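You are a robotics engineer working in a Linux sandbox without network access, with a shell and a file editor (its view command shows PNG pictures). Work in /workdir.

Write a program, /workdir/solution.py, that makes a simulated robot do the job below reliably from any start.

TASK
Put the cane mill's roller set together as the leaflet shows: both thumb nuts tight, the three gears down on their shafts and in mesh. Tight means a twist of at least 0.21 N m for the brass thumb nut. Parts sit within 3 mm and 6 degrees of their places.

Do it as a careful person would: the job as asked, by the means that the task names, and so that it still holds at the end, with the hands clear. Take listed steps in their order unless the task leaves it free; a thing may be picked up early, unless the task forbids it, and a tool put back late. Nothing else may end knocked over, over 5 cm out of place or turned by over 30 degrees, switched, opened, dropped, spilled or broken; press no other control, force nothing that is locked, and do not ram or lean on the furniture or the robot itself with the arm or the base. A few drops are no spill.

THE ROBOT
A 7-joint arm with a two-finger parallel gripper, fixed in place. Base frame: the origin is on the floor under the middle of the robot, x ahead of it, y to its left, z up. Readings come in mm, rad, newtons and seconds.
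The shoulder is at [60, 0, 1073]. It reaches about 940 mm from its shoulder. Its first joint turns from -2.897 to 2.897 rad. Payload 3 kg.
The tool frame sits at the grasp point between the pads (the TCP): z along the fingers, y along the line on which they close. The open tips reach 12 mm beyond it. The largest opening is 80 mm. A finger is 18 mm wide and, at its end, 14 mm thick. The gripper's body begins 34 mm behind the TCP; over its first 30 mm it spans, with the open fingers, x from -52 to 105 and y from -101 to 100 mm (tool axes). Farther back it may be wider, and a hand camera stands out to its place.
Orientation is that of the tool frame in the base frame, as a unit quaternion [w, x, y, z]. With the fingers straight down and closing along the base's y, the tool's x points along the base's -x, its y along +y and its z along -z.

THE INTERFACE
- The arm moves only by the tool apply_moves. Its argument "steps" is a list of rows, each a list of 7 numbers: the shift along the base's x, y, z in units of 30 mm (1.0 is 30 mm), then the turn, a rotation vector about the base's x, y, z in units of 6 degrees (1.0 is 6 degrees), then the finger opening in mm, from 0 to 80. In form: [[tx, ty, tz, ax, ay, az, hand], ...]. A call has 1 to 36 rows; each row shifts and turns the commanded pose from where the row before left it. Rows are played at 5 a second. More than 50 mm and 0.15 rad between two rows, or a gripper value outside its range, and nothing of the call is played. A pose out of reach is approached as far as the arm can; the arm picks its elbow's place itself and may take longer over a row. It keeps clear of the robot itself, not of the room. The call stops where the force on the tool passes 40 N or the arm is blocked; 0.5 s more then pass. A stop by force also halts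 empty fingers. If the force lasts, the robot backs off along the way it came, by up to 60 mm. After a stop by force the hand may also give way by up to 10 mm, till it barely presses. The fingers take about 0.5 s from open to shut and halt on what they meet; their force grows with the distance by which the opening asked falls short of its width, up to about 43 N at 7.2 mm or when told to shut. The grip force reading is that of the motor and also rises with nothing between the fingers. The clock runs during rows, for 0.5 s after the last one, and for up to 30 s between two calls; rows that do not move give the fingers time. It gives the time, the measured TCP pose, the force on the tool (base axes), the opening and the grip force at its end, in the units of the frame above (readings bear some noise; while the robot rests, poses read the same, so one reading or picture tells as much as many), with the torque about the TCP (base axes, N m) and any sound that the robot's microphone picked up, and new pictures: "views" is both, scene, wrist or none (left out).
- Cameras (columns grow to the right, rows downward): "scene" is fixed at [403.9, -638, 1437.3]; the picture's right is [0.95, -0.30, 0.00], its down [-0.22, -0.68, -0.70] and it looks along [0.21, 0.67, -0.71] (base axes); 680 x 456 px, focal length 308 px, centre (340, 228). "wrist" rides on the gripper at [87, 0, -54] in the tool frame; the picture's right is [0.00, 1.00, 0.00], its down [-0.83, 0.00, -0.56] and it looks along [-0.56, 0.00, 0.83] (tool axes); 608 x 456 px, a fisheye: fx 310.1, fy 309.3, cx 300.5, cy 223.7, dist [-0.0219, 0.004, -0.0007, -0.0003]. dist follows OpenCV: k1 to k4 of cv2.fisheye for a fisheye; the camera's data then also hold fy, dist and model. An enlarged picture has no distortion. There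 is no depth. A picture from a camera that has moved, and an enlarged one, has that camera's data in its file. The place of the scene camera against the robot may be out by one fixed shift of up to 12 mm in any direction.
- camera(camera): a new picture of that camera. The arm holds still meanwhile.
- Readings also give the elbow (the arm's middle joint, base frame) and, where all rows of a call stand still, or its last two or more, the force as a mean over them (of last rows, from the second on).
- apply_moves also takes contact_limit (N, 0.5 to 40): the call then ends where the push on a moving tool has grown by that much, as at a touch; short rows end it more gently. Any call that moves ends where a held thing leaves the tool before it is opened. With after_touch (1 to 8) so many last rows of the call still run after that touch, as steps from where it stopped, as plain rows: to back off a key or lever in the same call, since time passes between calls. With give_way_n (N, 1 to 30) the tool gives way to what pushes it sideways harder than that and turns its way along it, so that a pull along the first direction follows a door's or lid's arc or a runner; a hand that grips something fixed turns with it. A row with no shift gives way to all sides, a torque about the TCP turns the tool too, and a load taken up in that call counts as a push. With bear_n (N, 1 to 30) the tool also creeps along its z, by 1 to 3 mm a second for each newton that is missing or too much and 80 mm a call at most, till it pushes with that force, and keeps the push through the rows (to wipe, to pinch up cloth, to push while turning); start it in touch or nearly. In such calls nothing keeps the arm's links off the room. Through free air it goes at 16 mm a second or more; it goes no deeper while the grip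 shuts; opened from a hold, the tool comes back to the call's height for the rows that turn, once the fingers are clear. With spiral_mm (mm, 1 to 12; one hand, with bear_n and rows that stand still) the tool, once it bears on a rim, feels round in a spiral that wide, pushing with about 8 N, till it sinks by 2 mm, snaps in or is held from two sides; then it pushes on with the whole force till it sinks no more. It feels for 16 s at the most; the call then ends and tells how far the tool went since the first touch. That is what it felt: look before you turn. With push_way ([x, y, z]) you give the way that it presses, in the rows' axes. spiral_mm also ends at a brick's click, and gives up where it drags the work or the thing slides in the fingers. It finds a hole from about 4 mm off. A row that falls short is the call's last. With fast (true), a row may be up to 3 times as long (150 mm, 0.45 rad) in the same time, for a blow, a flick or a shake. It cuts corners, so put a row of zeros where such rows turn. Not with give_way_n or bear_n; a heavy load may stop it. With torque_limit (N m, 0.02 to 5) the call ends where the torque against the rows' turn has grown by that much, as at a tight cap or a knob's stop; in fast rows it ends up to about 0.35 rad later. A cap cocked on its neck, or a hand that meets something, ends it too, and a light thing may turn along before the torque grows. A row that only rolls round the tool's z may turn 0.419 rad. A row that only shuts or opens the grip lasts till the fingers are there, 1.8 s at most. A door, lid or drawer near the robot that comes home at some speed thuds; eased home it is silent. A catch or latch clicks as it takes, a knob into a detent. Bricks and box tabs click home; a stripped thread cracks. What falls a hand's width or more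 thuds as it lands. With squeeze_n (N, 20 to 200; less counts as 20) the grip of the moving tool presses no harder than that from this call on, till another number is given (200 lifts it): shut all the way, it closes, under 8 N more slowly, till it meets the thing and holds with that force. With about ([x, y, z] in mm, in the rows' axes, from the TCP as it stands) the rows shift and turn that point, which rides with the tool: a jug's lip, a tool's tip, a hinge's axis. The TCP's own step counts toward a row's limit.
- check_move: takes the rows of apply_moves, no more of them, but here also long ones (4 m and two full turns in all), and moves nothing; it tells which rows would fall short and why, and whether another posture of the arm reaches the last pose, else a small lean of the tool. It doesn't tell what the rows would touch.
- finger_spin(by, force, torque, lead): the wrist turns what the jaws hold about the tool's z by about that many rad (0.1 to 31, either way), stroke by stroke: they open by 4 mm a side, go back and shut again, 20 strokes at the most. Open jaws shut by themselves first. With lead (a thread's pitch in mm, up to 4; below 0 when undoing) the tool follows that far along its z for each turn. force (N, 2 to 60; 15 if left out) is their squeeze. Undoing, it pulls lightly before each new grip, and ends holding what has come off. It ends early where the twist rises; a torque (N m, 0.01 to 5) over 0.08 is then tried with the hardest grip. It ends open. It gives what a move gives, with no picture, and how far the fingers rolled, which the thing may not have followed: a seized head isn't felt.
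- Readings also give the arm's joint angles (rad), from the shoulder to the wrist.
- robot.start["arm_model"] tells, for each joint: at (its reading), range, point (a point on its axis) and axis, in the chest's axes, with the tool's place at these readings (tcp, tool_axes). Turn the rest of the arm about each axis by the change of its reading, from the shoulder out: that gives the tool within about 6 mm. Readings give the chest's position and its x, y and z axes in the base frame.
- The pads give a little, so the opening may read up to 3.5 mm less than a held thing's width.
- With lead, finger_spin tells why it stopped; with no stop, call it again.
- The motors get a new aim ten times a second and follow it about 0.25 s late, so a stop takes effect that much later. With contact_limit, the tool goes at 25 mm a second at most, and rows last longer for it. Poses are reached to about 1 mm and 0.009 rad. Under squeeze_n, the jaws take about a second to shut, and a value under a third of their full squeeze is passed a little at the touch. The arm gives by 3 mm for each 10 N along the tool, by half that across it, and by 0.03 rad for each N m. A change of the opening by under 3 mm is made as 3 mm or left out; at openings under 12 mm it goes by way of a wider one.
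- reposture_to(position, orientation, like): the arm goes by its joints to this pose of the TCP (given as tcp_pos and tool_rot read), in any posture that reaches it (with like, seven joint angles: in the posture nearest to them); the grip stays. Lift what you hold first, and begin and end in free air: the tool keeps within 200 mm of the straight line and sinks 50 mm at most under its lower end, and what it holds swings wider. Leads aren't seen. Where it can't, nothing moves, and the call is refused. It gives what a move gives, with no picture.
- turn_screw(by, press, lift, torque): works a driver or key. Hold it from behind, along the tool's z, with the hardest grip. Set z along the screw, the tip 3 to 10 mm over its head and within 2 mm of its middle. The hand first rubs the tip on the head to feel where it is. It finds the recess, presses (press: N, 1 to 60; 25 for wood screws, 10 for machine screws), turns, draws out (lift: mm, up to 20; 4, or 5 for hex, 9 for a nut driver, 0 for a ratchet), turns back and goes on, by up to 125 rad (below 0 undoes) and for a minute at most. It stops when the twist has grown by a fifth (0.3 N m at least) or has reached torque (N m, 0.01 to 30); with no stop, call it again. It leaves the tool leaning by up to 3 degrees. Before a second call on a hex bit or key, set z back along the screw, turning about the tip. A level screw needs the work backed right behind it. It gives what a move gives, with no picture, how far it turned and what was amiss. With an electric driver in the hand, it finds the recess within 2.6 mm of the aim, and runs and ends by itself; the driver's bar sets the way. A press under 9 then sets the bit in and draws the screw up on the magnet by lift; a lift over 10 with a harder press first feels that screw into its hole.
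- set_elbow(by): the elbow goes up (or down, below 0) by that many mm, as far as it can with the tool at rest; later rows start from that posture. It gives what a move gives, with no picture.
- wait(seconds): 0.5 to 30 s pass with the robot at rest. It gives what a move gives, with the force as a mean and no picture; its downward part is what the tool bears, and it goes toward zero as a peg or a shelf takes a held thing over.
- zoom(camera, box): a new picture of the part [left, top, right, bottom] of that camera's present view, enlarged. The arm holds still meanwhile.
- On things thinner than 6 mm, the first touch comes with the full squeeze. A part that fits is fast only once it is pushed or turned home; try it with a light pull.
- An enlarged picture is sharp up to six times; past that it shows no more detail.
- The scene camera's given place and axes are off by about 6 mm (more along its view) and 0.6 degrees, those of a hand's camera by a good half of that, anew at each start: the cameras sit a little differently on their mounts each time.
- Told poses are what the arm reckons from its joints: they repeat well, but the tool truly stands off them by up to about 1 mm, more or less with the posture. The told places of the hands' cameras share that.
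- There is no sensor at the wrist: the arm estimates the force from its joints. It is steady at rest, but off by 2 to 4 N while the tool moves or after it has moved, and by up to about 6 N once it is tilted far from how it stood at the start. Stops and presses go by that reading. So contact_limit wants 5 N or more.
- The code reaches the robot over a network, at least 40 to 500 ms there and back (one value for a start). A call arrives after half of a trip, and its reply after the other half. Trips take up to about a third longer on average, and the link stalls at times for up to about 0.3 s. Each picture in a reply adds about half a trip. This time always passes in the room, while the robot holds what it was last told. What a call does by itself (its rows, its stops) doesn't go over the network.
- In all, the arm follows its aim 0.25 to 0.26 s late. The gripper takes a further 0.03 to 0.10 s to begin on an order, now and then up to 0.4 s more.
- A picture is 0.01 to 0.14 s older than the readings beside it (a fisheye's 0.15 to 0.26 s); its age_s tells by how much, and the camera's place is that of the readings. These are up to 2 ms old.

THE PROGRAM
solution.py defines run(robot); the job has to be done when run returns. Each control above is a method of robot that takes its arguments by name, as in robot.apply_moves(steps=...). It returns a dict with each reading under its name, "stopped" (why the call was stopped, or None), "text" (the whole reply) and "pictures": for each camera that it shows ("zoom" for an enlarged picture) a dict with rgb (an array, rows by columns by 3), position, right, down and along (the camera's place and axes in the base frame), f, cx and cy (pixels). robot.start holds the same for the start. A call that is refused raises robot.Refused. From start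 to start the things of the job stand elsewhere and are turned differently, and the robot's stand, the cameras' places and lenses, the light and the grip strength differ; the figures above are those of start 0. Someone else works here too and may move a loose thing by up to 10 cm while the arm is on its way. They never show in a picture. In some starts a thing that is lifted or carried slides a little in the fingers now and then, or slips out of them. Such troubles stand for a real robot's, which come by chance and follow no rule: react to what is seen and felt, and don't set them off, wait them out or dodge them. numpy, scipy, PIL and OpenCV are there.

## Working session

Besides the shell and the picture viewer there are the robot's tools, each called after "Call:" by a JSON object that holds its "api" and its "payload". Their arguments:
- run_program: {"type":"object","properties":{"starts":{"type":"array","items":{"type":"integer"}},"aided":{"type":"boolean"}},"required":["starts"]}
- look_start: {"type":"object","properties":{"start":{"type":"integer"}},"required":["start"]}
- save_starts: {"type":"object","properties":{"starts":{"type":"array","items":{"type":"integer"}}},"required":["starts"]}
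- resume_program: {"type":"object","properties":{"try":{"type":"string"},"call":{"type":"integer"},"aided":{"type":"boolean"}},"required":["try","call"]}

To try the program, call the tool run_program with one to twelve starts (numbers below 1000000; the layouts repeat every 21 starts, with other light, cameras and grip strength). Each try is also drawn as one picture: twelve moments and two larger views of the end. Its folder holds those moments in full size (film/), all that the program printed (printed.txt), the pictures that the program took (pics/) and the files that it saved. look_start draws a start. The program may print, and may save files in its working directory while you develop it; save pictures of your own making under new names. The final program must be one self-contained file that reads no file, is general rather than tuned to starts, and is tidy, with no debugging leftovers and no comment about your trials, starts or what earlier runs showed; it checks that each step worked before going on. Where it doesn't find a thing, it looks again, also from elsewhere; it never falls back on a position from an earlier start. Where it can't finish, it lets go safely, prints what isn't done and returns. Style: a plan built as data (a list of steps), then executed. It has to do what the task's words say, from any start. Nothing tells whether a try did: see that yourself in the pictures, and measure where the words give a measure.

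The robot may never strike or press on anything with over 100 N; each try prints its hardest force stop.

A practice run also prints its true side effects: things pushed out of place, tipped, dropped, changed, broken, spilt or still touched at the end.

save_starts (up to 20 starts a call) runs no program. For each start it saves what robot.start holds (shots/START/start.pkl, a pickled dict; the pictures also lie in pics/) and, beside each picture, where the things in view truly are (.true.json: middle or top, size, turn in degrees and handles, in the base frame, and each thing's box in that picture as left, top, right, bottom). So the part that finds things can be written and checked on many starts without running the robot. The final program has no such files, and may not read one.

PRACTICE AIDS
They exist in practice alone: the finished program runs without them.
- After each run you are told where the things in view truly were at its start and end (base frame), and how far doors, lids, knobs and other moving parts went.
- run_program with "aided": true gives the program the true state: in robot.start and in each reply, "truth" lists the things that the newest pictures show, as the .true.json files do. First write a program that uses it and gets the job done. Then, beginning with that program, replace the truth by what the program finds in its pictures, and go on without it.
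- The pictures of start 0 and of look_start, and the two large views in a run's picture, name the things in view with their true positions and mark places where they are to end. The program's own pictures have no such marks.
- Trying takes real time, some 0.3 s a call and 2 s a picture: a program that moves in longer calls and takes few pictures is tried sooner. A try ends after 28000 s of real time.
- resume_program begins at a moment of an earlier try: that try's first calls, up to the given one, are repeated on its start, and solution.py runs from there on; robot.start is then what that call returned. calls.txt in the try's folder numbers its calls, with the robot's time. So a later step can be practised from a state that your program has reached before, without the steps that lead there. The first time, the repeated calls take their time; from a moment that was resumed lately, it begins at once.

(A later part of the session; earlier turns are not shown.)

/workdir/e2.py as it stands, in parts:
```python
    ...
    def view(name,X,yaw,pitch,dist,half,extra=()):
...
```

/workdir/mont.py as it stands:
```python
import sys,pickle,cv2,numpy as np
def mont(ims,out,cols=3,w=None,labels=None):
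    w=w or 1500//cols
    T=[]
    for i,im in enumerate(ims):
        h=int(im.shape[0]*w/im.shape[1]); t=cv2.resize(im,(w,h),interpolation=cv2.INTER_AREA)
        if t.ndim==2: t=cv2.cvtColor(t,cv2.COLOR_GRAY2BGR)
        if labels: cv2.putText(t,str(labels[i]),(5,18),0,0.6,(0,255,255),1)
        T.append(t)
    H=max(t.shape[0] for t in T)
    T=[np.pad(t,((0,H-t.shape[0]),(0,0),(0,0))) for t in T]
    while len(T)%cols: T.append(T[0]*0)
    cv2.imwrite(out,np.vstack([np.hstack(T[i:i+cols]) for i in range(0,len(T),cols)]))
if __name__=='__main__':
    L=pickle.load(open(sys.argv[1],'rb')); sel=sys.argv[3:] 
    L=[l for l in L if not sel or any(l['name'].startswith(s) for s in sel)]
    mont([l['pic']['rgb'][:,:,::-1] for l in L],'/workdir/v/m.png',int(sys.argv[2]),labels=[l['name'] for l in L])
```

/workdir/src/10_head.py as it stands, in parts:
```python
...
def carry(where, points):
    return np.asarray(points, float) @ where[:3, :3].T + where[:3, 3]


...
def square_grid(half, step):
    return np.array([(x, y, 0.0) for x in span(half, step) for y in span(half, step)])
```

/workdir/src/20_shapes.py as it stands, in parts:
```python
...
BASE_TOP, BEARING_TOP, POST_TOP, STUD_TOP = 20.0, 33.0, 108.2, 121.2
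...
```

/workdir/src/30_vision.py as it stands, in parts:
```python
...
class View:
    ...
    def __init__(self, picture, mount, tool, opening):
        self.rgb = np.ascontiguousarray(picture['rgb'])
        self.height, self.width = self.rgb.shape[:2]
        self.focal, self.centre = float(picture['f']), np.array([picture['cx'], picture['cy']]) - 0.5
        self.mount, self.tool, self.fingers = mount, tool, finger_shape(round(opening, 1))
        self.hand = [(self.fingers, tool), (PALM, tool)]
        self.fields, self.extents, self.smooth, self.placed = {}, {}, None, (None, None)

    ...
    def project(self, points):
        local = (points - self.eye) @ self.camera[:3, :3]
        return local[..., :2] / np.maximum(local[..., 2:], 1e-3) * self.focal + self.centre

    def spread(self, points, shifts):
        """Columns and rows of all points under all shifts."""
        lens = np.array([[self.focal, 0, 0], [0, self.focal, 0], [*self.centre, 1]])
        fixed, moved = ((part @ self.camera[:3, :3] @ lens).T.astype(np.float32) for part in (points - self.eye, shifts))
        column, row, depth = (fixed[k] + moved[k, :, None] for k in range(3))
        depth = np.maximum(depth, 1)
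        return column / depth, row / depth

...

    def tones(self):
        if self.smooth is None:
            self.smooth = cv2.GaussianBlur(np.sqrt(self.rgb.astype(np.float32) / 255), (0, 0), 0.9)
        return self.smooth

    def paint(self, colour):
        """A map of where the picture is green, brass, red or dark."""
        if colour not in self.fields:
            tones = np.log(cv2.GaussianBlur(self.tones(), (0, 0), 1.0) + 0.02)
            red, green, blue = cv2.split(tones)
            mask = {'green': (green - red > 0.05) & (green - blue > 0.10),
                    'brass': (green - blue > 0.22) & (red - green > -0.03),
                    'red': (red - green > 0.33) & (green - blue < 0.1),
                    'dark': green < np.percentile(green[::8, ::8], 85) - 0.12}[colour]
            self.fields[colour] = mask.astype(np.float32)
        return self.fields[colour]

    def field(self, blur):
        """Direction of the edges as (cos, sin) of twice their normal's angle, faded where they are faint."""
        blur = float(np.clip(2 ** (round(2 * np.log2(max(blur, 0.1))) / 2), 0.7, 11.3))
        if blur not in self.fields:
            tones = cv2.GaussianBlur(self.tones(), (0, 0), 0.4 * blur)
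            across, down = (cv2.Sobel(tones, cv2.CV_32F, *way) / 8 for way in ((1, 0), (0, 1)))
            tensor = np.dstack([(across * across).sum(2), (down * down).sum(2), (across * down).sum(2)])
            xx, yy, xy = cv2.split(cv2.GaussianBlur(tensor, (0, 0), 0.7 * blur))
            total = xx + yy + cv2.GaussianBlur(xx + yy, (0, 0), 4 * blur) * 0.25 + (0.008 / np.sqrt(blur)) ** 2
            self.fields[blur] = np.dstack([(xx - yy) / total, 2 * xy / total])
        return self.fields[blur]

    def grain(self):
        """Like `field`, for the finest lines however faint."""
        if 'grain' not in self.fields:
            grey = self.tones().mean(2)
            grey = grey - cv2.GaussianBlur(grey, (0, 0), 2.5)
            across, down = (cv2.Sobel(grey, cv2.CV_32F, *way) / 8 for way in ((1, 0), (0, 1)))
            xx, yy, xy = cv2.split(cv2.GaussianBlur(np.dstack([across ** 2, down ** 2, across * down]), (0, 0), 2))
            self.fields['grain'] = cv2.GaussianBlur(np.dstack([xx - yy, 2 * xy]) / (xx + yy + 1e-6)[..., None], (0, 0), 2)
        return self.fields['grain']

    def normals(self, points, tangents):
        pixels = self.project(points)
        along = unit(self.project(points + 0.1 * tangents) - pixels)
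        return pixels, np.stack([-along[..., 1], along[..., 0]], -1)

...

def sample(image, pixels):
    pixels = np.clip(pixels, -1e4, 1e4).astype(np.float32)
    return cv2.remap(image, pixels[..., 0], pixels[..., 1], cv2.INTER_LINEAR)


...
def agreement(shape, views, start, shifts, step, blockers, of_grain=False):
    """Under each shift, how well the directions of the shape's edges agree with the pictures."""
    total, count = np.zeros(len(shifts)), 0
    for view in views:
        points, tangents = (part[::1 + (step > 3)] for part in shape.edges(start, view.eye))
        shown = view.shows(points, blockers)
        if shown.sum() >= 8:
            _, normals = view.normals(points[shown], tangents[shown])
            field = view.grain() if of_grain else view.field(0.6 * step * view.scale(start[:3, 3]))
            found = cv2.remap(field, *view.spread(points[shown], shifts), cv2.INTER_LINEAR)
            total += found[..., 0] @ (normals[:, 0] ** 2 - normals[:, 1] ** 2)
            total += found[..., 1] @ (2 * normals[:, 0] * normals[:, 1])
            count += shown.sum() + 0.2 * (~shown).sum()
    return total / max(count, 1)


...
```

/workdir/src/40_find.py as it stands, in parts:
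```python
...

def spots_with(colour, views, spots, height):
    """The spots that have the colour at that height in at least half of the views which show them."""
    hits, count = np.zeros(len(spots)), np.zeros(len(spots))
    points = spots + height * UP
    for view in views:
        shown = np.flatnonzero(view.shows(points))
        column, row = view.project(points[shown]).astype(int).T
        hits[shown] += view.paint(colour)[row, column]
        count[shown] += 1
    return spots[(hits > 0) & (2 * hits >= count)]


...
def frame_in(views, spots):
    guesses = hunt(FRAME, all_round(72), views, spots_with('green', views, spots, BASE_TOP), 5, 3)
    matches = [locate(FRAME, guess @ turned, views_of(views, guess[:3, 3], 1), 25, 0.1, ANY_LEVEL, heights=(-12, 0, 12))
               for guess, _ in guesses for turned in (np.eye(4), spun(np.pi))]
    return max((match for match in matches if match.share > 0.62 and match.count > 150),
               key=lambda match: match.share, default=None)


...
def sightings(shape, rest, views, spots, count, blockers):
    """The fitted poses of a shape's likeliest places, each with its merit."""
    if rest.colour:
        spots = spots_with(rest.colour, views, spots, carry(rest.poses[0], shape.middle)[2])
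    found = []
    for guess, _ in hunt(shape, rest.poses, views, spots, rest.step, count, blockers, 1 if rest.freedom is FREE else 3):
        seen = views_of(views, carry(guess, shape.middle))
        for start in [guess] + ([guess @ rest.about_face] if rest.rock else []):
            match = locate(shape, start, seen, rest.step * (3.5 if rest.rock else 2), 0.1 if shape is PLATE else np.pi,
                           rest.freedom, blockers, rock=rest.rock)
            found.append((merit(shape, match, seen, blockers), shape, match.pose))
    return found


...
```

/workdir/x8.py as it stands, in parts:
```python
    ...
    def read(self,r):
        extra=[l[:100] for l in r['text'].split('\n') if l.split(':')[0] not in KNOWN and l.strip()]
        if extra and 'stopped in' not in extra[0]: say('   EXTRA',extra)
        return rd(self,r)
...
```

```bash
cd /workdir; cat src/60_scene.py x_log.py
```

```text
# ---------------------------------------------------------------- what stands on the table

SURVEY_BOX = (130, 0, 470, 340)
SURVEY_STEP = 20 * DEG
SURVEYS = (((440, 370, 20 * DEG), (690, 320, 18 * DEG)), ((400, 260, 13 * DEG), (600, 230, 11 * DEG), (770, 230, 9 * DEG)))
TRAVEL_HEIGHT = 165.0
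TABLE_DROPS = (330, 300, 360, 270, 390)
STOCK = {LARGE_ROLLER: 1, SMALL_ROLLER: 2, PLATE: 1, NUT: 2, BUSH: 3, LARGE_GEAR: 1, SMALL_GEAR: 2}
SEARCHES = (((PLATE,), 0), (ROLLERS, 0), ((BUSH, NUT), 0), (GEARS, 0), (ROLLERS, 1))


class Part:
    def __init__(self, shape, where):
        self.shape, self.pose = shape, where

    @property
    def middle(self):
        return carry(self.pose, self.shape.middle)

    @property
    def lying(self):
        return tilt(self.pose) > 45 * DEG


class Scene:
    """Everything that the hand camera has shown, and the free space between."""

    def __init__(self, arm):
        self.arm = arm
        self.level = self.frame = self.leaflet = self.corner = None
        self.wall = -np.inf
        self.trays, self.loose, self.fitted, self.held = [], [], [], None

    def find_frame(self):
        """Looks along the table from above till the frame shows; gives the views taken round it."""
        arm, views = self.arm, {}
        first, height = arm.bearing(arm.tool[:3, 3]), arm.shoulder[2] + 40
        arm.reach(pose((*arm.tool[:2, 3], max(height, arm.tool[2, 3])), arm.tool[:3, :3]))

        def views_from(numbers):
            for number in numbers:
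                if number not in views and abs(first + number * SURVEY_STEP) < 2.3:
                    arm.reach(arm.station(first + number * SURVEY_STEP, 420, height))
                    views[number] = arm.zoom(SURVEY_BOX)
            return [views[number] for number in numbers if number in views]

        for drop, middle in itertools.product(TABLE_DROPS, (0, -2, 2, -4, 4, -6, 6)):
            seen = views_from((middle - 1, middle, middle + 1))
            match = frame_in(seen, spots_near(arm.shoulder - drop * UP, 1000, 5))
            if match:
                self.frame, self.level = match.pose, match.pose[2, 3]
                middle = round((arm.bearing(match.pose[:3, 3]) - first) / SURVEY_STEP)
                return views_from(range(middle + 2, middle - 3, -1))
        raise Trouble('the frame was not found')

    def calibrate(self):
        """Finds how the camera sits on the hand, from the fingertips and from views all round the frame."""
        arm, middle = self.arm, carry(self.frame, (0, 0, 50))
        bearing, near, of_fingers = arm.bearing(middle), [], []
        for twist, pitch, distance in ((0, -15, 330), (-85, 0, 270), (0, 20, 280), (85, 0, 270), (165, 0, 290)):
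            tool = arm.drawn_in(viewpoint(middle, distance, bearing + twist * DEG, pitch * DEG))
            if self.room(tool, 40) > 25:
                self.travel(tool, opening=40)
                near.append(arm.look(middle, 120))
                if len(of_fingers) < 4:
                    of_fingers.append(arm.look(carry(arm.tool, (9, 0, 2)), 32))
                    of_fingers[-1].hand = []
        match = fit_mount(self.frame, near, of_fingers)
        if match.share > 0.6:
            self.frame, self.level = levelled(match.pose), match.pose[2, 3]
        return match

    def facing(self, half, step):
        """Turns of a thing whose y leads roughly away from the robot."""
        return [spun(self.arm.bearing(self.frame[:3, 3]) - np.pi / 2 + angle) for angle in span(half, step)]

    def find_corner(self, views):
        """Finds the table's edges and the wall beside it."""
        starts = [shifted(turned, self.frame[:3, 3]) @ pose((-600, -250, 0)) for turned in self.facing(0.7, 2 * DEG)]
        guess, score = best_of(CORNER, views, starts, square_grid(260, 10), 10)
        if score > 0.3:
            self.corner = locate(CORNER, guess, views, 15, 0.04).pose
            floor = [shifted(self.corner, -self.level * UP) @ pose((x, 0, 0)) for x in range(0, -300, -5)]
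            strip = np.outer(np.linspace(-300, -100, 9), EY)
            red = [painted(views, carry(where, strip), 'red') > 0.5 for where in floor]
            self.wall = -5.0 * np.argmax(red) + 15

    def find_leaflet(self, views):
        """Finds the leaflet; as long as it does not show, it is taken to stand right behind the frame."""
        square = self.facing(0, 1)[0] if self.corner is None else self.corner
        self.leaflet = pose(self.frame[:3, 3], square[:3, :3]) @ pose((0, 135, 0))
        spots = spots_near(carry(self.leaflet, (0, 70, 0)), 260, 8)
        for guess, score in hunt(LEAFLET, self.facing(0.7, 2 * DEG), views, spots, 8, 1):
            if score > 0.4:
                self.leaflet = locate(LEAFLET, guess, views, 10, 0.04).pose

    def find_trays(self, views):
        self.trays, things = [], self.things()
        for shape, contents in zip(TRAYS, ((*ROLLERS, NUT), (*GEARS, BUSH, PLATE))):
            places = [part.middle for part in self.loose if part.shape in contents]
            spots = self.spots(np.mean(places, axis=0), 190, 6, ()) if places else np.zeros((0, 3))
            guesses = hunt(shape, self.facing(0.7, 2.5 * DEG), views, spots, 6, 4, things, eyes=2)
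            matches = [locate(shape, guess, views_of(views, guess[:3, 3]), 8, 0.05, blockers=things) for guess, _ in guesses]
            best = max(matches, key=lambda match: match.share, default=None)
            if best and best.share > 0.45:
                self.trays.append((shape, best.pose))

    def spots(self, middle, reach, step, things):
        """Spots on the table round a place that are within reach and free of the things."""
        spots = spots_near(np.r_[middle[:2], self.level], reach, step)
        distance = np.linalg.norm((spots - self.arm.shoulder)[:, :2], axis=1)
        spots = spots[(distance > 280) & (distance < 1000)]
        if self.corner is not None:
            spots = spots[(carry(inverse(self.corner), spots)[:, :2] > 0).all(1)]
        for shape, where in things:
            spots = spots[shape.gap(carry(inverse(where), spots + 10 * UP)) > 4]
        return spots

    def missing(self, shape):
        known = [part.shape for part in self.loose] + [other for other, _ in self.fitted + self.in_hand(np.eye(4))]
        return STOCK[shape] - known.count(shape)

    def take_stock(self, views, middle, reach):
        """Adds the parts that show round a place and are not known yet."""
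        for kind, way in SEARCHES:
            if all(self.missing(shape) <= 0 for shape in kind):
                continue
            things, found = self.things(), []
            for shape in kind:
                rest = rests_of(shape)[way]
                if way == 0 or self.missing(shape) > 0:
                    spots = self.spots(middle, reach, rest.step, things)
                    found += sightings(shape, rest, views, spots, max(self.missing(shape), 0) + 3, things)
            for worth, shape, where in sorted(found, key=lambda sighting: -sighting[0]):
                alone = not any(overlap((shape, where), thing) for thing in self.things())
                if alone and worth > (0.4 if self.missing(shape) > 0 else 0.6):
                    self.loose.append(Part(shape, where))

    def survey(self, distance, height, step):
        """Views from a row of stations above the table."""
        arm, views = self.arm, []
        bearings = arm.bearing(self.frame[:3, 3]) + span(40 * DEG, step)
        for bearing in bearings[::-1 if arm.bearing(arm.aim[:3, 3]) > bearings.mean() else 1]:
            tool = arm.drawn_in(arm.station(bearing, distance, self.level + height))
            if self.room(tool, 80) > 25:
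                self.travel(tool, opening=80)
                views.append(arm.zoom(SURVEY_BOX))
        return views

    def look_round(self, place, distance=300, half=190):
        """Views of a place from three sides."""
        arm, views = self.arm, []
        middle = np.r_[place[:2], self.level + 20]
        for twist in (0, -50 * DEG, 60 * DEG):
            tool = arm.drawn_in(viewpoint(middle, distance, arm.bearing(middle) + twist, 8 * DEG))
            while self.room(tool, 80) < 25 and arm.distance(tool[:3, 3]) > 400:
                tool = arm.drawn_in(shifted(tool, 10 * UP), arm.distance(tool[:3, 3]) - 15)
            self.travel(tool, opening=None if self.held else 80)
            views.append(arm.look(middle, half))
        return views

    def search(self, shape, near=None):
        """Looks for a kind of part, first round a place and then all over the table, till one more is known."""
        known = self.missing(shape)
        if near is not None:
            self.take_stock(self.look_round(near), near, 200)
        for stations in SURVEYS:
            if self.missing(shape) < known:
                return
            self.take_stock([view for station in stations for view in self.survey(*station)], self.frame[:3, 3], 750)

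    def landmark(self):
        """The index in the assembly of the part that shows best where the frame stands."""
        return max(k for k, (shape, _) in enumerate(self.assembly()) if shape in (FRAME, PLATE))

    def outlook(self, tool, mark):
        """How well the frame, and a marked spot over it, would show from a pose."""
        camera, (shape, where) = tool @ HAND_CAMERA, self.assembly()[self.landmark()]
        eye, shares = camera[:3, 3], []
        in_the_way = self.in_hand(tool) + [(PALM, tool), (finger_shape(30.0), tool)]
        for points in [shape.edges(where, eye)[0]] + ([] if mark is None else [mark + square_grid(12, 6)]):
            shown = unit(points - eye) @ camera[:3, 2] > np.cos(33 * DEG)
            for other, there in in_the_way:
                shown &= ~other.hides(carry(inverse(there), points), carry(inverse(there), eye), 8.0)
            shares.append(shown.mean())
        return np.prod(np.square(shares)) / np.linalg.norm(where[:3, 3] - eye)

    def follow_frame(self, tool, mark=None):
        """Measures again where the frame stands, from a good outlook near a pose of the tool."""
        arm = self.arm
        low = min(carry(where, shape.cloud)[:, 2].min() for shape, where in self.in_hand(tool) + [(finger_shape(30.0), tool)])
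        lifts = self.level + TRAVEL_HEIGHT - low + np.array([0, 35, 70])
        poses = [arm.drawn_in(shifted(tool, aside + lift * UP)) for aside in square_grid(105, 35) for lift in lifts]
        poses.sort(key=lambda where: -self.outlook(where, mark) / (1 + apart(where, tool) / 300))
        self.travel(next((where for where in poses if self.room(where, 30) > 15), poses[0]))
        index = self.landmark()
        shape, where = self.assembly()[index]
        views = [arm.look(carry(where, shape.middle), 125)]
        for within, yaw in ((8, 0.04), (40, 0.2), (130, 0.6)):
            others = self.assembly()[:index] + self.assembly()[index + 1:] if within < 10 else []
            match = locate(shape, where, views, within, yaw, blockers=others + self.in_hand(arm.tool))
            if match.share > 0.55 and match.count > 40:
                moved = match.pose @ inverse(where) @ self.frame
                self.frame = flat(*moved[:2, 3], self.level, heading(moved[:3, 0]))
                return
        raise Trouble('the frame is not where it stood')

    # What is where

    def assembly(self):
        return [(FRAME, self.frame)] + [(shape, self.frame @ where) for shape, where in self.fitted]

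    def things(self, but=None):
        loose = [(part.shape, part.pose) for part in self.loose if part is not but]
        return [(LEAFLET, self.leaflet)] + self.assembly() + loose

    def in_hand(self, tool):
        return [(self.held.shape, tool @ self.held.pose)] if self.held else []

    def support(self, place):
        """The height of the table or tray at a place."""
        in_tray = any(TRAY_BOTTOM.gap(carry(inverse(where), [(*place[:2], self.level)]))[0] < 2 for _, where in self.trays)
        return self.level + TRAY_FLOOR * in_tray

    def gaps(self, points, but=None):
        """The least distances of the points from the table, the wall and each known thing near them."""
        gaps = [points[:, 2].min() - self.level]
        if self.corner is not None:
            gaps.append(carry(inverse(self.corner), points)[:, 0].min() - self.wall)
        for shape, where in self.things(but) + self.trays + [(TRAY_BOTTOM, where) for _, where in self.trays]:
            near = points[np.linalg.norm(points - carry(where, shape.middle), axis=1) < shape.size + 50]
            if len(near):
                gaps.append(shape.gap(carry(inverse(where), near)).min())
        return np.array(gaps)

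    def hand_gaps(self, tool, opening):
        """The gaps round the fingers, and round the hand less a margin."""
        return np.r_[self.gaps(carry(tool, finger_skin(round(opening)))), self.gaps(carry(tool, HAND_SKIN)) - 2]

    def room(self, tool, opening):
        """How much room the hand and what it holds have in a pose."""
        load = [self.gaps(carry(where, shape.cloud)).min() for shape, where in self.in_hand(tool)]
        return min([self.hand_gaps(tool, opening).min(), *load])

    def travel(self, target, opening=None):
        """Goes to a pose: straight if it is near and the way is clear, else up, across and down."""
        arm = self.arm
        body = np.vstack([HAND_SKIN[::3], finger_skin(80)[::3], finger_skin(20)[::3],
                          *(carry(where, shape.cloud) for shape, where in self.in_hand(np.eye(4)))])

        def raised(tool):
            return shifted(tool, max(0, self.level + TRAVEL_HEIGHT - carry(tool, body)[:, 2].min()) * UP)

        def margin(way):
            poses = [step for a, b in zip(way, way[1:]) for step in arm.between(a, b, 25, 0.2)]
            if max(map(arm.stretch, poses)) > max(ARM_LENGTH, arm.stretch(way[0]), arm.stretch(way[-1])) + 1:
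                return -np.inf
            return min(self.gaps(carry(tool, body)).min() for tool in poses)

        ways = [[arm.aim, target]] if apart(arm.aim, target) < 90 and margin([arm.aim, target]) > 12 else []
        start, end = arm.drawn_in(raised(arm.aim)), arm.drawn_in(raised(target))
        for limit in (np.inf, 650, 560, 470):
            across = arm.between(arm.drawn_in(start, limit), arm.drawn_in(end, limit))
            ways.append([start, arm.drawn_in(start, limit), *map(raised, across), end])
        best = next((way for way in ways if way[0] is arm.aim or margin(way) > 15), None) or max(ways, key=margin)
        arm.reach(*best, target, opening=opening)
# ---- dev logging
import time, traceback
_LINES = []
def say(*a):
    _LINES.append(' '.join(str(x) for x in a))
def dump():
    pickle.dump(LOG, open('log.pkl', 'wb')); open('log.txt', 'w').write('\n'.join(_LINES) + '\n')
def _wrap(cls, name, after=None):
    f = getattr(cls, name)
    def g(self, *a, **k):
        arm = self if isinstance(self, Arm) else self.arm
        try: r = f(self, *a, **k)
        except Trouble as e:
            say('t%d v%d' % (arm.reply['clock'], len(LOG)), name, 'TROUBLE', e); raise
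        txt = after(self, r, *a, **k) if after else ''
        if txt is not None: say('t%d v%d' % (arm.reply['clock'], len(LOG) - 1), name, txt)
        return r
    setattr(cls, name, g)
def _st(arm): return '%s F%s op%.1f g%.0f %s' % (arm.tool[:3, 3], arm.force, arm.opening, arm.reply['finger_force'], arm.reply.get('sound') or '')
def _play(self, r, poses, **k):
    if r or k or self.reply.get('sound'): return '%s %s %s' % (k, _st(self) + (' M%s' % np.array(self.reply['moment']) if 'torque_limit' in k else ''), (r or '')[:90] if 'changed by as much' not in (r or '') else 'TOUCH')
_wrap(Arm, 'play', _play)
_merit = merit
_M = []
def merit(shape, match, views, blockers):
    r = _merit(shape, match, views, blockers); _M.append('%.2f' % r); return r
def _ms(n):
    r = ','.join(_M[-n:]); del _M[:]; return 'm' + r
_wrap(Hand, 'sight', lambda s, r, p, v, w: '%s %s %s' % (p.shape.name, show(p.pose), _ms(1)))
_wrap(Hand, 'approach', lambda s, r, *a: 'lean%.0f tw%.0f d%.0f lasting %s op%.0f' % (lean_of(r[1]) / DEG, s.arm.attitude(r[1])[2] / DEG, s.arm.stretch(r[1]), s.grip.lasting, s.arm.hand))
_wrap(Hand, 'measure', lambda s, r, *a: '%s slant %.1f moved %.2f %s' % (s.scene.held.pose[:3, 3], np.arctan2(-s.scene.held.pose[0, 2], -s.scene.held.pose[2, 2]) / DEG, r, _ms(2)))
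_wrap(Hand, 'lower', lambda s, r, g, h, *a, **k: 'to %.1f: %s' % (h, (s.arm.tool @ s.scene.held.pose - g)[:3, 3]))
def _roll(s, r, t, a):
    if a > 1: return 'z%.1f F%s M%s op%.1f g%.0f miss %.1f %s' % (s.tool[2, 3], s.force, np.array(s.reply['moment']), s.opening, s.reply['finger_force'], s.miss(t)[1] / DEG, s.reply.get('sound') or '')
_wrap(Arm, 'roll', _roll)
_wrap(Hand, 'resists', lambda s, r, *a: str(r))
_wrap(Hand, 'set_down'); _wrap(Hand, 'recover')
_wrap(Scene, 'follow_frame', lambda s, r, *a: '%s sh%.2f' % (show(s.frame), LOG[-1]['fits'][-1][2]))
_wrap(Scene, 'search', lambda s, r, sh, *a: '%s missing %d %s' % (sh.name, s.missing(sh), [show(p.pose) for p in s.loose if p.shape is sh]))
_wrap(Fitter, 'remeasure', lambda s, r, i, *a: '%s sh%.2f' % (show(s.scene.fitted[i][1]), LOG[-1]['fits'][-1][2]))
_wrap(Fitter, 'seen_on_seat', lambda s, r, st, g: '%s tilt %.1f %s' % ((r - g)[:3, 3], tilt(r) / DEG, _ms(1)))
def _state(f):
    sc = f.scene
    return dict(mount=f.arm.mount.copy(), level=sc.level, frame=sc.frame, leaflet=sc.leaflet, corner=sc.corner, wall=sc.wall, shoulder=f.arm.shoulder, trays=[(a.name, b) for a, b in sc.trays], loose=[(p.shape.name, p.pose) for p in sc.loose], fitted=[(a.name, b) for a, b in sc.fitted])
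_STATES = []
_CALLS = [0]
def _done(s, r, step):
    _STATES.append((step.name, _CALLS[0], _state(s))); pickle.dump(_STATES, open('states.pkl', 'wb'))
    return '===== %s done; call %d cpu %.0f' % (step.name, _CALLS[0], time.process_time()) + (' missing %s' % {k.name: s.scene.missing(k) for k in STOCK if s.scene.missing(k)} if step.shape is None else '')
_wrap(Fitter, 'carry_out', _done)
def go(robot):
    for n in 'apply_moves zoom wait finger_spin camera reposture_to check_move set_elbow'.split():
        def counted(f):
            def g(*a, **k):
                _CALLS[0] += 1; return f(*a, **k)
            return g
        setattr(robot, n, counted(getattr(robot, n)))
    try: _run(robot)
    except Exception:
        say(traceback.format_exc()); raise
```

```bash
cd /workdir; cat src/20_shapes.py
```

```text
# ---------------------------------------------------------------- the parts' shapes

class Shape:
    """The edges and solids of a thing, in its own axes."""

    def __init__(self, name, period=None):
        self.name, self.period = name, period
        self.points = np.zeros((0, 3))
        self.tangents = np.zeros((0, 3))
        self.tubes, self.outlined, self.toothed, self.boxes, self.patches = [], [], [], [], []
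        self.grain = None

    def add(self, points, tangents):
        self.points = np.vstack([self.points, points])
        self.tangents = np.vstack([self.tangents, unit(np.asarray(tangents, float))])
        return self

    def ring(self, radius, z, count, at=(0, 0)):
        angle = np.arange(count) * 2 * np.pi / count
        cos, sin = np.cos(angle), np.sin(angle)
        return self.add(np.c_[at[0] + radius * cos, at[1] + radius * sin, np.full(count, z)],
                        np.c_[-sin, cos, np.zeros(count)])

    def line(self, start, end, count):
        start, end = np.array(start, float), np.array(end, float)
        share = (np.arange(count) + 1) / (count + 1)
        return self.add(start + np.outer(share, end - start), np.tile(end - start, (count, 1)))

    def rectangle(self, half_x, half_y, z, counts, at=(0, 0)):
        x, y = at
        for side in (-1, 1):
            self.line((x - half_x, y + side * half_y, z), (x + half_x, y + side * half_y, z), counts[0])
            self.line((x + side * half_x, y - half_y, z), (x + side * half_x, y + half_y, z), counts[1])
        return self

    def tube(self, radius, low, high, outline=0, at=(0, 0)):
        self.tubes.append((np.array(at, float), radius, low, high))
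        if outline:
            self.outlined.append((np.array(at, float), radius, np.linspace(low, high, outline + 2)[1:-1]))
        return self

    def box(self, low, high):
        self.boxes.append((np.array(low, float), np.array(high, float)))
        return self

    def patch(self, colour, xs, ys, zs):
        self.patches.append((colour, np.array(list(itertools.product(xs, ys, zs)), float)))
        return self

    def round_patch(self, colour, radius, z, middles=((0, 0),)):
        points = [(*at, z) + radius * level(angle) for at in middles for angle in np.arange(8) * np.pi / 4]
        self.patches.append((colour, np.array(points)))
        return self

    def hides(self, points, eye, slack=-0.45):
        """Which points the solids hide from the eye, both in the shape's axes."""
        ray = eye - points
        ray = np.where(np.abs(ray) < 1e-6, 1e-6, ray)
        hidden = np.zeros(len(points), bool)
        for low, high in self.boxes:
            a, b = (low - slack - points) / ray, (high + slack - points) / ray
            hidden |= np.maximum(np.minimum(a, b).max(1), 0) < np.minimum(np.maximum(a, b).min(1), 1)
        square = (ray[:, :2] ** 2).sum(1)
        for at, radius, low, high in self.tubes:
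            offset = points[:, :2] - at
            middle = -(offset * ray[:, :2]).sum(1) / square
            half = np.sqrt(np.maximum(middle ** 2 - ((offset ** 2).sum(1) - (radius + slack) ** 2) / square, 0))
            a, b = (low - slack - points[:, 2]) / ray[:, 2], (high + slack - points[:, 2]) / ray[:, 2]
            enter = np.maximum(np.maximum(middle - half, np.minimum(a, b)), 0)
            hidden |= enter < np.minimum(np.minimum(middle + half, np.maximum(a, b)), 1)
        return hidden

    def gap(self, points):
        """Distance of points, in the shape's axes, from its solids."""
        gaps = [np.linalg.norm(np.maximum(np.maximum(low - points, points - high), 0), axis=1)
                for low, high in self.boxes]
        for at, radius, low, high in self.tubes + self.toothed:
            across = np.linalg.norm(points[:, :2] - at, axis=1) - radius
            along = np.maximum(low - points[:, 2], points[:, 2] - high)
            gaps.append(np.hypot(np.maximum(across, 0), np.maximum(along, 0)))
        return np.min(gaps, axis=0)

    def cloud(self):
        return self.skin(8)

    def middle(self):
        return (self.cloud.min(0) + self.cloud.max(0)) / 2

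    def size(self):
        """How far the solids reach from the middle."""
        return float(np.linalg.norm(self.cloud - self.middle, axis=1).max())

    def skin(self, spacing):
        """Points all over the solids."""
        def steps(low, high):
            return np.linspace(low, high, int(np.ceil((high - low) / spacing)) + 1)
        clouds = []
        for low, high in self.boxes:
            grid = np.array(list(itertools.product(*map(steps, low, high))))
            clouds.append(grid[((grid == low) | (grid == high)).any(1)])
        for at, radius, low, high in self.tubes + self.toothed:
            rim = [radius * level(arc / radius) for arc in steps(0, 2 * np.pi * radius)]
            clouds += [np.add(rim, (*at, z)) for z in steps(low, high)]
        return np.vstack(clouds)

    def edges(self, where, eye):
        """The edge points and their directions that show from the eye, in the base frame."""
        eye = carry(inverse(where), eye)
        points, tangents = [self.points], [self.tangents]
        for at, radius, heights in self.outlined:
            toward = eye[:2] - at
            if np.linalg.norm(toward) > 1.3 * radius:
                spread = np.arccos(radius / np.linalg.norm(toward))
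                for side in (-spread, spread):
                    rim = at + radius * level(heading(toward) + side)[:2]
                    points.append(np.c_[np.tile(rim, (len(heights), 1)), heights])
                    tangents.append(np.tile(UP, (len(heights), 1)))
        points, tangents = np.vstack(points), np.vstack(tangents)
        shown = ~self.hides(points, eye)
        return carry(where, points[shown]), tangents[shown] @ where[:3, :3].T


# The frame's axes: x through its posts, z = 0 on the table.
POSTS = ((90, 0), (-90, 0))
SHAFTS = ((0, 20), (36, -16), (-36, -16))
BASE_TOP, BEARING_TOP, POST_TOP, STUD_TOP = 20.0, 33.0, 108.2, 121.2
ROLLER_FOOT = 22.3
JOURNAL, BARREL_TOP, ROUND_TOP, ROLLER_LENGTH = 12.0, 81.0, 101.0, 119.0
PLATE_THICK, TAB_Y, TAB_TOP = 6.0, -49.0, 30.0
BUSH_BODY, BUSH_HEIGHT = 6.0, 14.0
NUT_HEIGHT = 17.5
GEAR_THICK, GEAR_HEIGHT = 12.0, 22.0
TRAY_FLOOR, TRAY_RIM = 4.0, 16.0


def frame_shape():
    shape = Shape('frame', 2 * np.pi).box((-110, -60, 0), (110, 62, BASE_TOP))
    for at in SHAFTS:
        shape.ring(13.9, BEARING_TOP - 0.2, 36, at).ring(7.45, BEARING_TOP, 20, at)
        shape.tube(14, BASE_TOP, BEARING_TOP - 0.2, at=at)
    for at in POSTS:
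        shape.ring(9, POST_TOP, 28, at).tube(9, BASE_TOP, POST_TOP, 8, at)
        shape.ring(3.1, STUD_TOP, 10, at).tube(3.8, POST_TOP, STUD_TOP - 0.8, at=at)
    return shape.patch('green', span(102, 34), (-52, 54), [BASE_TOP]).round_patch('brass', 11, BEARING_TOP, SHAFTS)


def roller_shape(name, radius, rim, fluted):
    shape = Shape(name, np.pi / 2)
    shape.radius, shape.grain = radius, Shape('barrel').tube(radius - 0.4, JOURNAL, BARREL_TOP)
    for z in np.linspace(JOURNAL + 7, BARREL_TOP - 7, 8):
        shape.grain.ring(radius - 0.8, z, 15)
    if fluted:
        shape.grain.tangents[:] = UP
    shape.tube(radius - 0.4, JOURNAL, BARREL_TOP, 16).ring(rim, BARREL_TOP, 48).ring(rim, JOURNAL, 32)
    shape.tube(7, 0, JOURNAL, 3).ring(6.7, 0, 12)
    shape.tube(7, BARREL_TOP, ROUND_TOP, 6).ring(7, ROUND_TOP, 12)
    shape.box((-5, -5, ROUND_TOP), (5, 5, ROLLER_LENGTH - 1.5))
    shape.rectangle(3.45, 3.45, ROLLER_LENGTH, (3, 3)).rectangle(5, 5, ROLLER_LENGTH - 1.5, (4, 4))
    for x, y in itertools.product((-5, 5), repeat=2):
        shape.line((x, y, ROUND_TOP), (x, y, ROLLER_LENGTH - 1.5), 5)
    return shape


def plate_shape():
    shape = Shape('bearing plate', 2 * np.pi)
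    shape.box((-108, -54, 0), (108, 50, PLATE_THICK)).box((-18, -54, PLATE_THICK), (18, -44, TAB_TOP))
    shape.rectangle(107.85, 51.8, PLATE_THICK, (26, 13), (0, -2)).rectangle(18, 5, TAB_TOP - 0.4, (6, 2), (0, TAB_Y))
    for at in SHAFTS:
        shape.ring(11.9, PLATE_THICK, 28, at)
    for at in POSTS:
        shape.ring(4.6, PLATE_THICK, 18, at)
    return shape.patch('green', span(100, 25), (-38, 42), [PLATE_THICK])


def bush_shape():
    shape = Shape('bush').tube(11.5, 0, BUSH_BODY, 2).tube(16, BUSH_BODY, BUSH_HEIGHT - 0.4, 4)
    shape.round_patch('brass', 11, BUSH_HEIGHT / 2)
    return shape.ring(15.8, BUSH_HEIGHT - 0.1, 44).ring(7.85, BUSH_HEIGHT, 28).ring(15.9, BUSH_BODY + 0.1, 36)


def nut_shape():
    shape = Shape('thumb nut').tube(10, 0, 5).tube(14.8, 5, NUT_HEIGHT - 0.5, 5)
    shape.round_patch('brass', 9, NUT_HEIGHT / 2)
    return shape.ring(14.0, NUT_HEIGHT, 56).ring(14.6, 5.2, 24)


def gear_shape(name, teeth, root, tip):
    shape = Shape(name, np.pi / 2)
    shape.teeth, shape.toothed = teeth, [(np.zeros(2), tip, 0, GEAR_THICK)]
    shape.round_patch('dark', root - 2, GEAR_THICK)
    shape.tube(root, 0, GEAR_THICK).tube(12, GEAR_THICK, GEAR_HEIGHT - 0.6).ring(11.5, GEAR_HEIGHT, 24)
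    shape.rectangle(5.43, 5.43, GEAR_HEIGHT, (6, 6))
    top = GEAR_THICK * UP
    for angle in np.arange(teeth) * 2 * np.pi / teeth:
        out, side, between = level(angle), level(angle + np.pi / 2), angle + np.pi / teeth
        shape.add([tip * out + top, root * level(between) + top], [side, level(between + np.pi / 2)])
        for flank in (-side, side):
            shape.add([(root + 2.5) * out + 2.45 * flank + top, (tip - 1.5) * out + 1.55 * flank + top],
                      [out, out - 0.4 * flank])
    return shape


def tray_shape(name, rings=(), rails=()):
    shape = Shape(name, 2 * np.pi)
    for side in (-1, 1):
        shape.line((-125, side * 154.5, 15), (125, side * 154.5, 15), 28)
        shape.line((side * 139.5, -140, 15), (side * 139.5, 140, 15), 30)
        shape.box((-139, side * 152 - 2.5, 0), (139, side * 152 + 2.5, TRAY_RIM - 1))
        shape.box((side * 137 - 2.5, -154, 0), (side * 137 + 2.5, 154, TRAY_RIM - 1))
    for at in rings:
        shape.tube(19.5, TRAY_FLOOR, 17, at=at).ring(19.3, 17, 20, at).ring(8, 17, 10, at)
    for x in rails:
        shape.box((x - 5, 20, TRAY_FLOOR), (x + 5, 120, TRAY_RIM)).rectangle(5, 50, TRAY_RIM, (2, 20), (x, 70))
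    shape.grain = shape
    return shape


def leaflet_shape():
    """The leaflet in the axes of its lower edge, with y leading behind it."""
    shape = Shape('leaflet', 2 * np.pi).line((-210, 0, 1), (210, 0, 1), 40)
    for x in (-210, 210):
        shape.line((x, 0, 1), (x, 134, 265), 24)
    for low in range(0, 265, 14):
        shape.box((-210, low * 134 / 265 + 1, low), (210, 195, low + 14))
    return shape


def corner_shape():
    """The table's front corner at the wall: x runs along the front edge to the right, y to the back."""
    shape = Shape('table corner', 2 * np.pi).line((0, 0, 0), (700, 0, 0), 50).line((0, 0, 0), (0, 450, 0), 60)
    return shape.patch('red', [0], span(200, 50) + 150, (15, 40))


@functools.cache
def finger_shape(opening):
    """Both fingers in the tool's axes, with the edges of their tips that face the camera."""
    shape = Shape('fingers')
    for side in (-1, 1):
        inner, seam, outer = side * (opening / 2 + np.array([0, 9.3, 14]))
        shape.line((9, inner, 9.3), (9, outer, 9.3), 14).line((9, seam, -6), (9, seam, 9), 8)
        for half, near, far, back, front in ((9, 0, 14, -7, 12), (10.5, 2, 19, -18, -7), (10.5, 7, 27, -36, -18)):
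            near, far = sorted((side * (opening / 2 + near), side * (opening / 2 + far)))
            shape.box((-half, near, back), (half, far, front))
    return shape


FRAME, PLATE, BUSH, NUT = frame_shape(), plate_shape(), bush_shape(), nut_shape()
LEAFLET, CORNER = leaflet_shape(), corner_shape()
TRAYS = (tray_shape('roller tray', rings=((-60, 75), (60, 90), (60, -20))), tray_shape('gear tray', rails=(-65, 65)))
TRAY_BOTTOM = Shape('tray bottom').box((-138, -153, 0), (138, 153, TRAY_FLOOR))
LARGE_ROLLER = roller_shape('large roller', 27.0, 26.2, fluted=True)
SMALL_ROLLER = roller_shape('small roller', 21.0, 20.3, fluted=False)
LARGE_GEAR = gear_shape('large gear', 16, 24.5, 32.3)
SMALL_GEAR = gear_shape('small gear', 12, 17.2, 25.0)
ROLLERS, GEARS = (LARGE_ROLLER, SMALL_ROLLER), (LARGE_GEAR, SMALL_GEAR)
PALM = Shape('palm').box((-21, -103, -105), (21, 103, -34))
HAND = Shape('hand').box((-23, -105, -105), (23, 105, -32)).box((-54, -19, -82), (-23, 19, -40))
HAND.box((23, -18, -96), (108, 18, -33)).tube(90, -140, -102).tube(60, -260, -140)
HAND_SKIN = HAND.skin(8)


@functools.cache
def finger_skin(opening):
    return finger_shape(opening).skin(4)
```

```bash
cd /workdir; ls runs | tr '\n' ' '; for d in runs/020_start12 runs/023_start22 runs/023_start35 runs/023_start29; do echo == $d; grep -E "measure|=====" $d/log.txt | grep -v remeasure | awk '/=====/{print; next} {for(i=1;i<=NF;i++) if($i=="moved" && $(i+1)>0.9) print}' | cut -c1-120; done
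```

```text
002_start1 003_start12 004_start12 005_start12 006_start12 007_start12 008_start0 008_start1 008_start2 008_start3 008_start4 008_start5 008_start6 008_start7 008_start8 008_start9 009_start10 009_start11 009_start13 009_start14 009_start15 009_start16 009_start17 009_start18 009_start19 010_start12 011_start16 012_start16 013_start12 014_start12 015_start12 016_start12 017_start0 017_start17 018_start0 018_start1 018_start2 018_start3 018_start4 018_start5 018_start6 018_start7 018_start8 018_start9 019_start1 019_start10 019_start11 019_start12 019_start13 019_start14 019_start15 019_start16 019_start17 019_start18 019_start19 019_start8 020_start1 020_start12 021_start1 022_start12 023_start21 023_start22 023_start24 023_start25 023_start26 023_start29 023_start30 023_start34 023_start35 023_start36 023_start37 023_start38 024_start24 025_start24 026_start22 027_start22 028_start22 029_start35 030_start35 031_start35 032_start22 033_start22 == runs/020_start12
t92 v18 carry_out ===== find the frame and the parts done; call 55 cpu 33 missing {}
t135 v21 measure [-0.71 -0.03 98.21] slant 0.1 moved 1.76 m0.57,0.61
t145 v24 measure [ 0.13 -0.09 98.68] slant 0.4 moved 1.16 m0.57,0.61
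t149 v25 measure [-0.64 -0.14 98.06] slant -0.6 moved 0.99 m0.57,0.57
t166 v27 carry_out ===== large roller done; call 87 cpu 34
t212 v35 carry_out ===== first small roller done; call 115 cpu 36
t228 v38 measure [ 0.92  0.07 97.69] slant 1.1 moved 0.96 m0.66,0.66
t256 v43 carry_out ===== second small roller done; call 142 cpu 38
t292 v50 carry_out ===== bearing plate done; call 165 cpu 39
t653 v61 carry_out ===== first thumb nut done; call 220 cpu 41
t973 v71 carry_out ===== second thumb nut done; call 266 cpu 43
t1053 v83 carry_out ===== bush of the large roller done; call 311 cpu 46
t1116 v95 carry_out ===== bush of the first small roller done; call 355 cpu 48
t1165 v103 carry_out ===== bush of the second small roller done; call 385 cpu 50
t1204 v111 carry_out ===== large gear done; call 411 cpu 54
t1247 v120 carry_out ===== first small gear done; call 438 cpu 58
t1287 v129 carry_out ===== second small gear done; call 466 cpu 61
== runs/023_start22
t149 v22 carry_out ===== find the frame and the parts done; call 63 cpu 101 missing {}
t202 v25 measure [-38.78   0.07  90.86] slant -21.5 moved 104.02 m0.35,0.65
t206 v26 measure [-34.26   0.02  91.47] slant -19.5 moved 4.56 m0.56,0.71
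t213 v27 measure [ 4.11  0.   97.65] slant 4.8 moved 38.86 m0.34,0.66
t248 v33 carry_out ===== large roller done; call 103 cpu 104
t294 v41 carry_out ===== first small roller done; call 131 cpu 107
t340 v49 carry_out ===== second small roller done; call 160 cpu 108
t381 v56 carry_out ===== bearing plate done; call 183 cpu 110
t412 v62 measure [-3.08 -0.   17.73] slant -1.3 moved 3.28 m0.70,0.78
t533 v67 carry_out ===== first thumb nut done; call 259 cpu 113
t685 v77 carry_out ===== second thumb nut done; call 330 cpu 115
t723 v85 measure [ 0.04 -0.2  19.12] slant 0.1 moved 1.14 m0.64,0.67
t760 v87 carry_out ===== bush of the large roller done; call 378 cpu 117
t820 v97 carry_out ===== bush of the first small roller done; call 417 cpu 119
t896 v109 carry_out ===== bush of the second small roller done; call 468 cpu 121
t935 v117 carry_out ===== large gear done; call 493 cpu 124
t977 v126 carry_out ===== first small gear done; call 520 cpu 129
t1020 v135 carry_out ===== second small gear done; call 548 cpu 132
== runs/023_start35
t116 v18 carry_out ===== find the frame and the parts done; call 57 cpu 95 missing {}
t167 v21 measure [-35.03   0.01  90.5 ] slant -20.3 moved 97.33 m0.22,0.64
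t171 v22 measure [-30.32  -0.02  92.59] slant -17.0 moved 5.15 m0.50,0.68
t175 v23 measure [-10.26  -0.17  97.95] slant -3.3 moved 20.76 m0.46,0.60
t180 v24 measure [-5.72 -0.24 98.17] slant -0.6 moved 4.54 m0.55,0.64
t205 v29 carry_out ===== large roller done; call 95 cpu 98
t249 v37 carry_out ===== first small roller done; call 122 cpu 100
t266 v40 measure [16.42  0.01 96.01] slant 10.1 moved 1.27 m0.68,0.74
t272 v42 measure [16.72 -0.01 97.35] slant 10.9 moved 1.37 m0.69,0.77
t293 v45 carry_out ===== second small roller done; call 148 cpu 102
t333 v52 carry_out ===== bearing plate done; call 171 cpu 104
t478 v62 carry_out ===== first thumb nut done; call 242 cpu 106
t647 v76 carry_out ===== second thumb nut done; call 333 cpu 109
t707 v86 carry_out ===== bush of the large roller done; call 373 cpu 111
t749 v94 carry_out ===== bush of the first small roller done; call 401 cpu 112
t791 v102 measure [ 0.76 -0.06 18.51] slant 4.4 moved 1.73 m0.51,0.71
t802 v103 carry_out ===== bush of the second small roller done; call 436 cpu 114
t843 v111 carry_out ===== large gear done; call 461 cpu 117
t886 v120 measure [ 1.57 -0.05 25.78] slant 5.6 moved 1.36 m0.53,0.76
t899 v121 measure [ 3.5  -0.09 25.25] slant 10.1 moved 2.00 m0.61,0.78
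t927 v122 carry_out ===== first small gear done; call 510 cpu 123
t970 v131 carry_out ===== second small gear done; call 538 cpu 126
== runs/023_start29
t125 v19 carry_out ===== find the frame and the parts done; call 56 cpu 83 missing {}
t181 v25 measure [ 2.5  -0.1  96.74] slant 0.6 moved 2.20 m0.51,0.60
t212 v29 carry_out ===== large roller done; call 91 cpu 85
t267 v38 carry_out ===== first small roller done; call 123 cpu 87
t285 v41 measure [41.54  0.14 90.32] slant 26.0 moved 1.61 m0.62,0.69
t317 v46 carry_out ===== second small roller done; call 150 cpu 89
t362 v53 carry_out ===== bearing plate done; call 173 cpu 91
t562 v67 carry_out ===== first thumb nut done; call 262 cpu 95
```

```bash
cd /workdir; cp -r src src_bak1; python - <<'E'
import re
def sub(path, old, new, count=1):
    s=open(path).read()
    assert s.count(old)>=1, (path, old)
    open(path,'w').write(s.replace(old,new) if count==0 else s.replace(old,new,count))
p='src/30_vision.py'
sub(p,"self.fields, self.extents, self.smooth, self.placed = {}, {}, None, (None, None)","self.fields, self.extents, self.placed = {}, {}, (None, None)")
sub(p,'''    def tones(self):
        if self.smooth is None:
            self.smooth = cv2.GaussianBlur(np.sqrt(self.rgb.astype(np.float32) / 255), (0, 0), 0.9)
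        return self.smooth
''','''    @functools.lru_cache(maxsize=9)
    def tones(self):
        return cv2.GaussianBlur(np.sqrt(self.rgb.astype(np.float32) / 255), (0, 0), 0.9)
''')
sub(p,"mask.astype(np.float32)","mask.astype(np.uint8)")
sub(p,"np.dstack([(xx - yy) / total, 2 * xy / total])","as_bytes(np.dstack([xx - yy, 2 * xy]) / total[..., None])")
sub(p,"            self.fields['grain'] = cv2.GaussianBlur(np.dstack([xx - yy, 2 * xy]) / (xx + yy + 1e-6)[..., None], (0, 0), 2)\n",
"            ways = np.dstack([xx - yy, 2 * xy]) / (xx + yy + 1e-6)[..., None]\n            self.fields['grain'] = as_bytes(cv2.GaussianBlur(ways, (0, 0), 2))\n")
sub(p,'''def sample(image, pixels):''','''def as_bytes(values):
    """Values from -1 to 1, packed round 128."""
    return (128.5 + 127 * values).astype(np.uint8)


def sample(image, pixels):''')
sub(p,'''            found = cv2.remap(field, *view.spread(points[shown], shifts), cv2.INTER_LINEAR)
            total += found[..., 0] @ (normals[:, 0] ** 2 - normals[:, 1] ** 2)
            total += found[..., 1] @ (2 * normals[:, 0] * normals[:, 1])
''','''            found = cv2.remap(field, *view.spread(points[shown], shifts), cv2.INTER_LINEAR, borderValue=(128, 128))
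            wanted = np.c_[normals[:, 0] ** 2 - normals[:, 1] ** 2, 2 * normals[:, 0] * normals[:, 1]] / 127
            total += (found.reshape(len(shifts), -1) - np.float32(128)) @ wanted.ravel().astype(np.float32)
''')
p='src/40_find.py'
sub(p,'''def spots_with(colour, views, spots, height):
    """The spots that have the colour at that height in at least half of the views which show them."""
''','''def spots_with(colour, views, spots, height, within):
    """The spots near which the colour shows at that height in at least half of the views of them."""
''')
sub(p,'''        column, row = view.project(points[shown]).astype(int).T
        hits[shown] += view.paint(colour)[row, column]
''','''        column, row = (part.astype(int) for part in view.spread(points[shown], square_grid(within, within)))
        hits[shown] += view.paint(colour)[row.clip(0, view.height - 1), column.clip(0, view.width - 1)].max(0)
''')
sub(p,"spots_with('green', views, spots, BASE_TOP)","spots_with('green', views, spots, BASE_TOP, 20)")
sub(p,"carry(rest.poses[0], shape.middle)[2])","carry(rest.poses[0], shape.middle)[2], shape.size / 8)")
E
cat c13.py; cat dev.py | head -80
```

```text
from c7 import *
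for s in map(int,sys.argv[1:]):
    S=survey(s); views=S['inner']+S['outer']; t0=time.time(); sc=fake_scene(S); sc.find_corner(S['inner']); sc.find_leaflet(views); sc.take_stock(views,sc.frame[:3,3],680); t1=time.time(); sc.find_trays(views)
    lt=[t for t in S['truth'] if t['name']=='leaflet']
    tr=[(sh.name[:4],round(min(np.linalg.norm(w[:2,3]-t['centre'][:2]) for t in S['truth'] if t['name']==sh.name))) for sh,w in sc.trays]
    print(s,'missing',{k.name:sc.missing(k) for k in STOCK if sc.missing(k)},'bad',[(p.shape.name,round(err(S,p.shape,p.pose)),p.middle.round()) for p in sc.loose if err(S,p.shape,p.pose)>3.5],tr,'leaf',[round(np.linalg.norm(carry(sc.leaflet,(0,97,0))[:2]-t['centre'][:2])) for t in lt[:1]],'%.0f+%.0f'%(t1-t0,time.time()-t1),flush=True)
    pickle.dump(dict(loose=[(p.shape.name,p.pose) for p in sc.loose],trays=[(a.name,b) for a,b in sc.trays],leaflet=sc.leaflet,corner=sc.corner,wall=sc.wall,frame=sc.frame,shoulder=S['shoulder']),open('sc/%d.pkl'%s,'wb'))
"dev helpers: load the library, draw overlays"
import glob,pickle,sys,os
src=''.join(open(f).read() for f in sorted(glob.glob('/workdir/src/[1-8]*.py')))
exec(compile(src,'lib','exec'))
from mont import mont
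np.set_printoptions(precision=2,suppress=True,linewidth=170)
def oldview(l,mount):
    p=l['pic']; A=np.array([p['right'],p['down'],p['along']]).T; R=turn(turn_of(A@HAND_CAMERA[:3,:3].T))
    t=pose((np.array(p['position'])-R@HAND_CAMERA[:3,3]+l['p'])/2,R)
    v=View(p,np.zeros(6) if mount is None else mount,t,l.get('opening',80)); v.name=l['name']; return v
def overlay(v,items,gain=True):
    im=(np.sqrt(v.rgb[:,:,::-1]/255.)*255).astype(np.uint8).copy()
    for k,(s,w) in enumerate(items):
        P,T=s.edges(w,v.eye); P=P[v.shows(P)]
        for u in v.project(P): cv2.circle(im,(int(u[0]*8),int(u[1]*8)),11,[(0,0,255),(255,0,0),(0,255,255),(255,0,255)][k%4],-1,cv2.LINE_AA,3)
    return im
def show(w): return '[%.2f %.2f %.2f] yaw %.1f tilt %.1f'%(*w[:3,3],heading(w[:3,0])/DEG,tilt(w)/DEG)
SHAPES={s.name:s for s in globals().values() if isinstance(s,Shape)}
def loadlog(d):
    out=[]
    for i,l in enumerate(pickle.load(open(d+'/log.pkl','rb'))):
        c=l['tool']@HAND_CAMERA
        v=View(dict(rgb=cv2.imdecode(l['jpg'],1),f=l['f'],cx=l['c'][0],cy=l['c'][1],position=c[:3,3]),l['mount'],l['tool'],l['opening'])
        v.l=l; v.name=str(i); out.append(v)
    return out
def oldsurvey(s):
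    L=pickle.load(open('/workdir/runs/%s_start%d/log.pkl'%('008' if s<10 else '009',s),'rb'))
    T={}
    for l in L:
        for t in l['truth'] or []: T[(t['name'],tuple(np.round(np.array(t['centre'])/8)))]=t
    return [oldview(l,None) for l in L if l['name'][0]=='z'],list(T.values())
ALL=[s for s in range(20) if s!=12]
def survey(s):
    d='/workdir/runs/%s_start%d'%('019' if s in (1,8) or s>=10 else '018',s)
    V=loadlog(d); S=pickle.load(open(d+'/survey.pkl','rb')); mount=S['mount'].copy()
    for v in V: v.mount=mount
    if '018' in d:
        c='/workdir/runs/018_start%d/recal.pkl'%s
        if not os.path.exists(c):
            cal=[v for v in V if v.l['opening']<60]; fing=cal[1:8:2][:4]; near=[v for v in cal if v not in fing]
            for v in fing: v.hand=[]
            mount[:]=0; m=fit_mount(S['frame'],near,fing); print(s,show(m.pose),m.share); pickle.dump((mount,levelled(m.pose)),open(c,'wb'))
        mount[:],S['frame']=pickle.load(open(c,'rb'))
    T={}
    for t in S['truth']:
        if not any(n==t['name'] and np.linalg.norm(np.subtract(t['centre'],x['centre']))<8 for (n,_),x in T.items()): T[(t['name'],len(T))]=t
    S['truth']=list(T.values()); S['inner']=[V[i] for i in S['inner']]; S['outer']=[V[i] for i in S['outer']]; S['all']=V; S['mount']=mount
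    return S
def fake_scene(S):
    arm=Arm.__new__(Arm); arm.shoulder=S['shoulder']; arm.mount=S['mount']; sc=Scene(arm); sc.frame=S['frame']; sc.level=sc.frame[2,3]; sc.corner=S['corner']; sc.wall=S['wall']; return sc
def stored_scene(s):
    D=pickle.load(open('/workdir/sc/%d.pkl'%s,'rb')); sc=fake_scene(dict(D,mount=np.zeros(6))); sc.leaflet=D['leaflet']
    sc.loose=[Part(SHAPES[n],w) for n,w in D['loose']]; sc.trays=[([t for t in TRAYS if t.name==n][0],w) for n,w in D['trays']]; return sc
```

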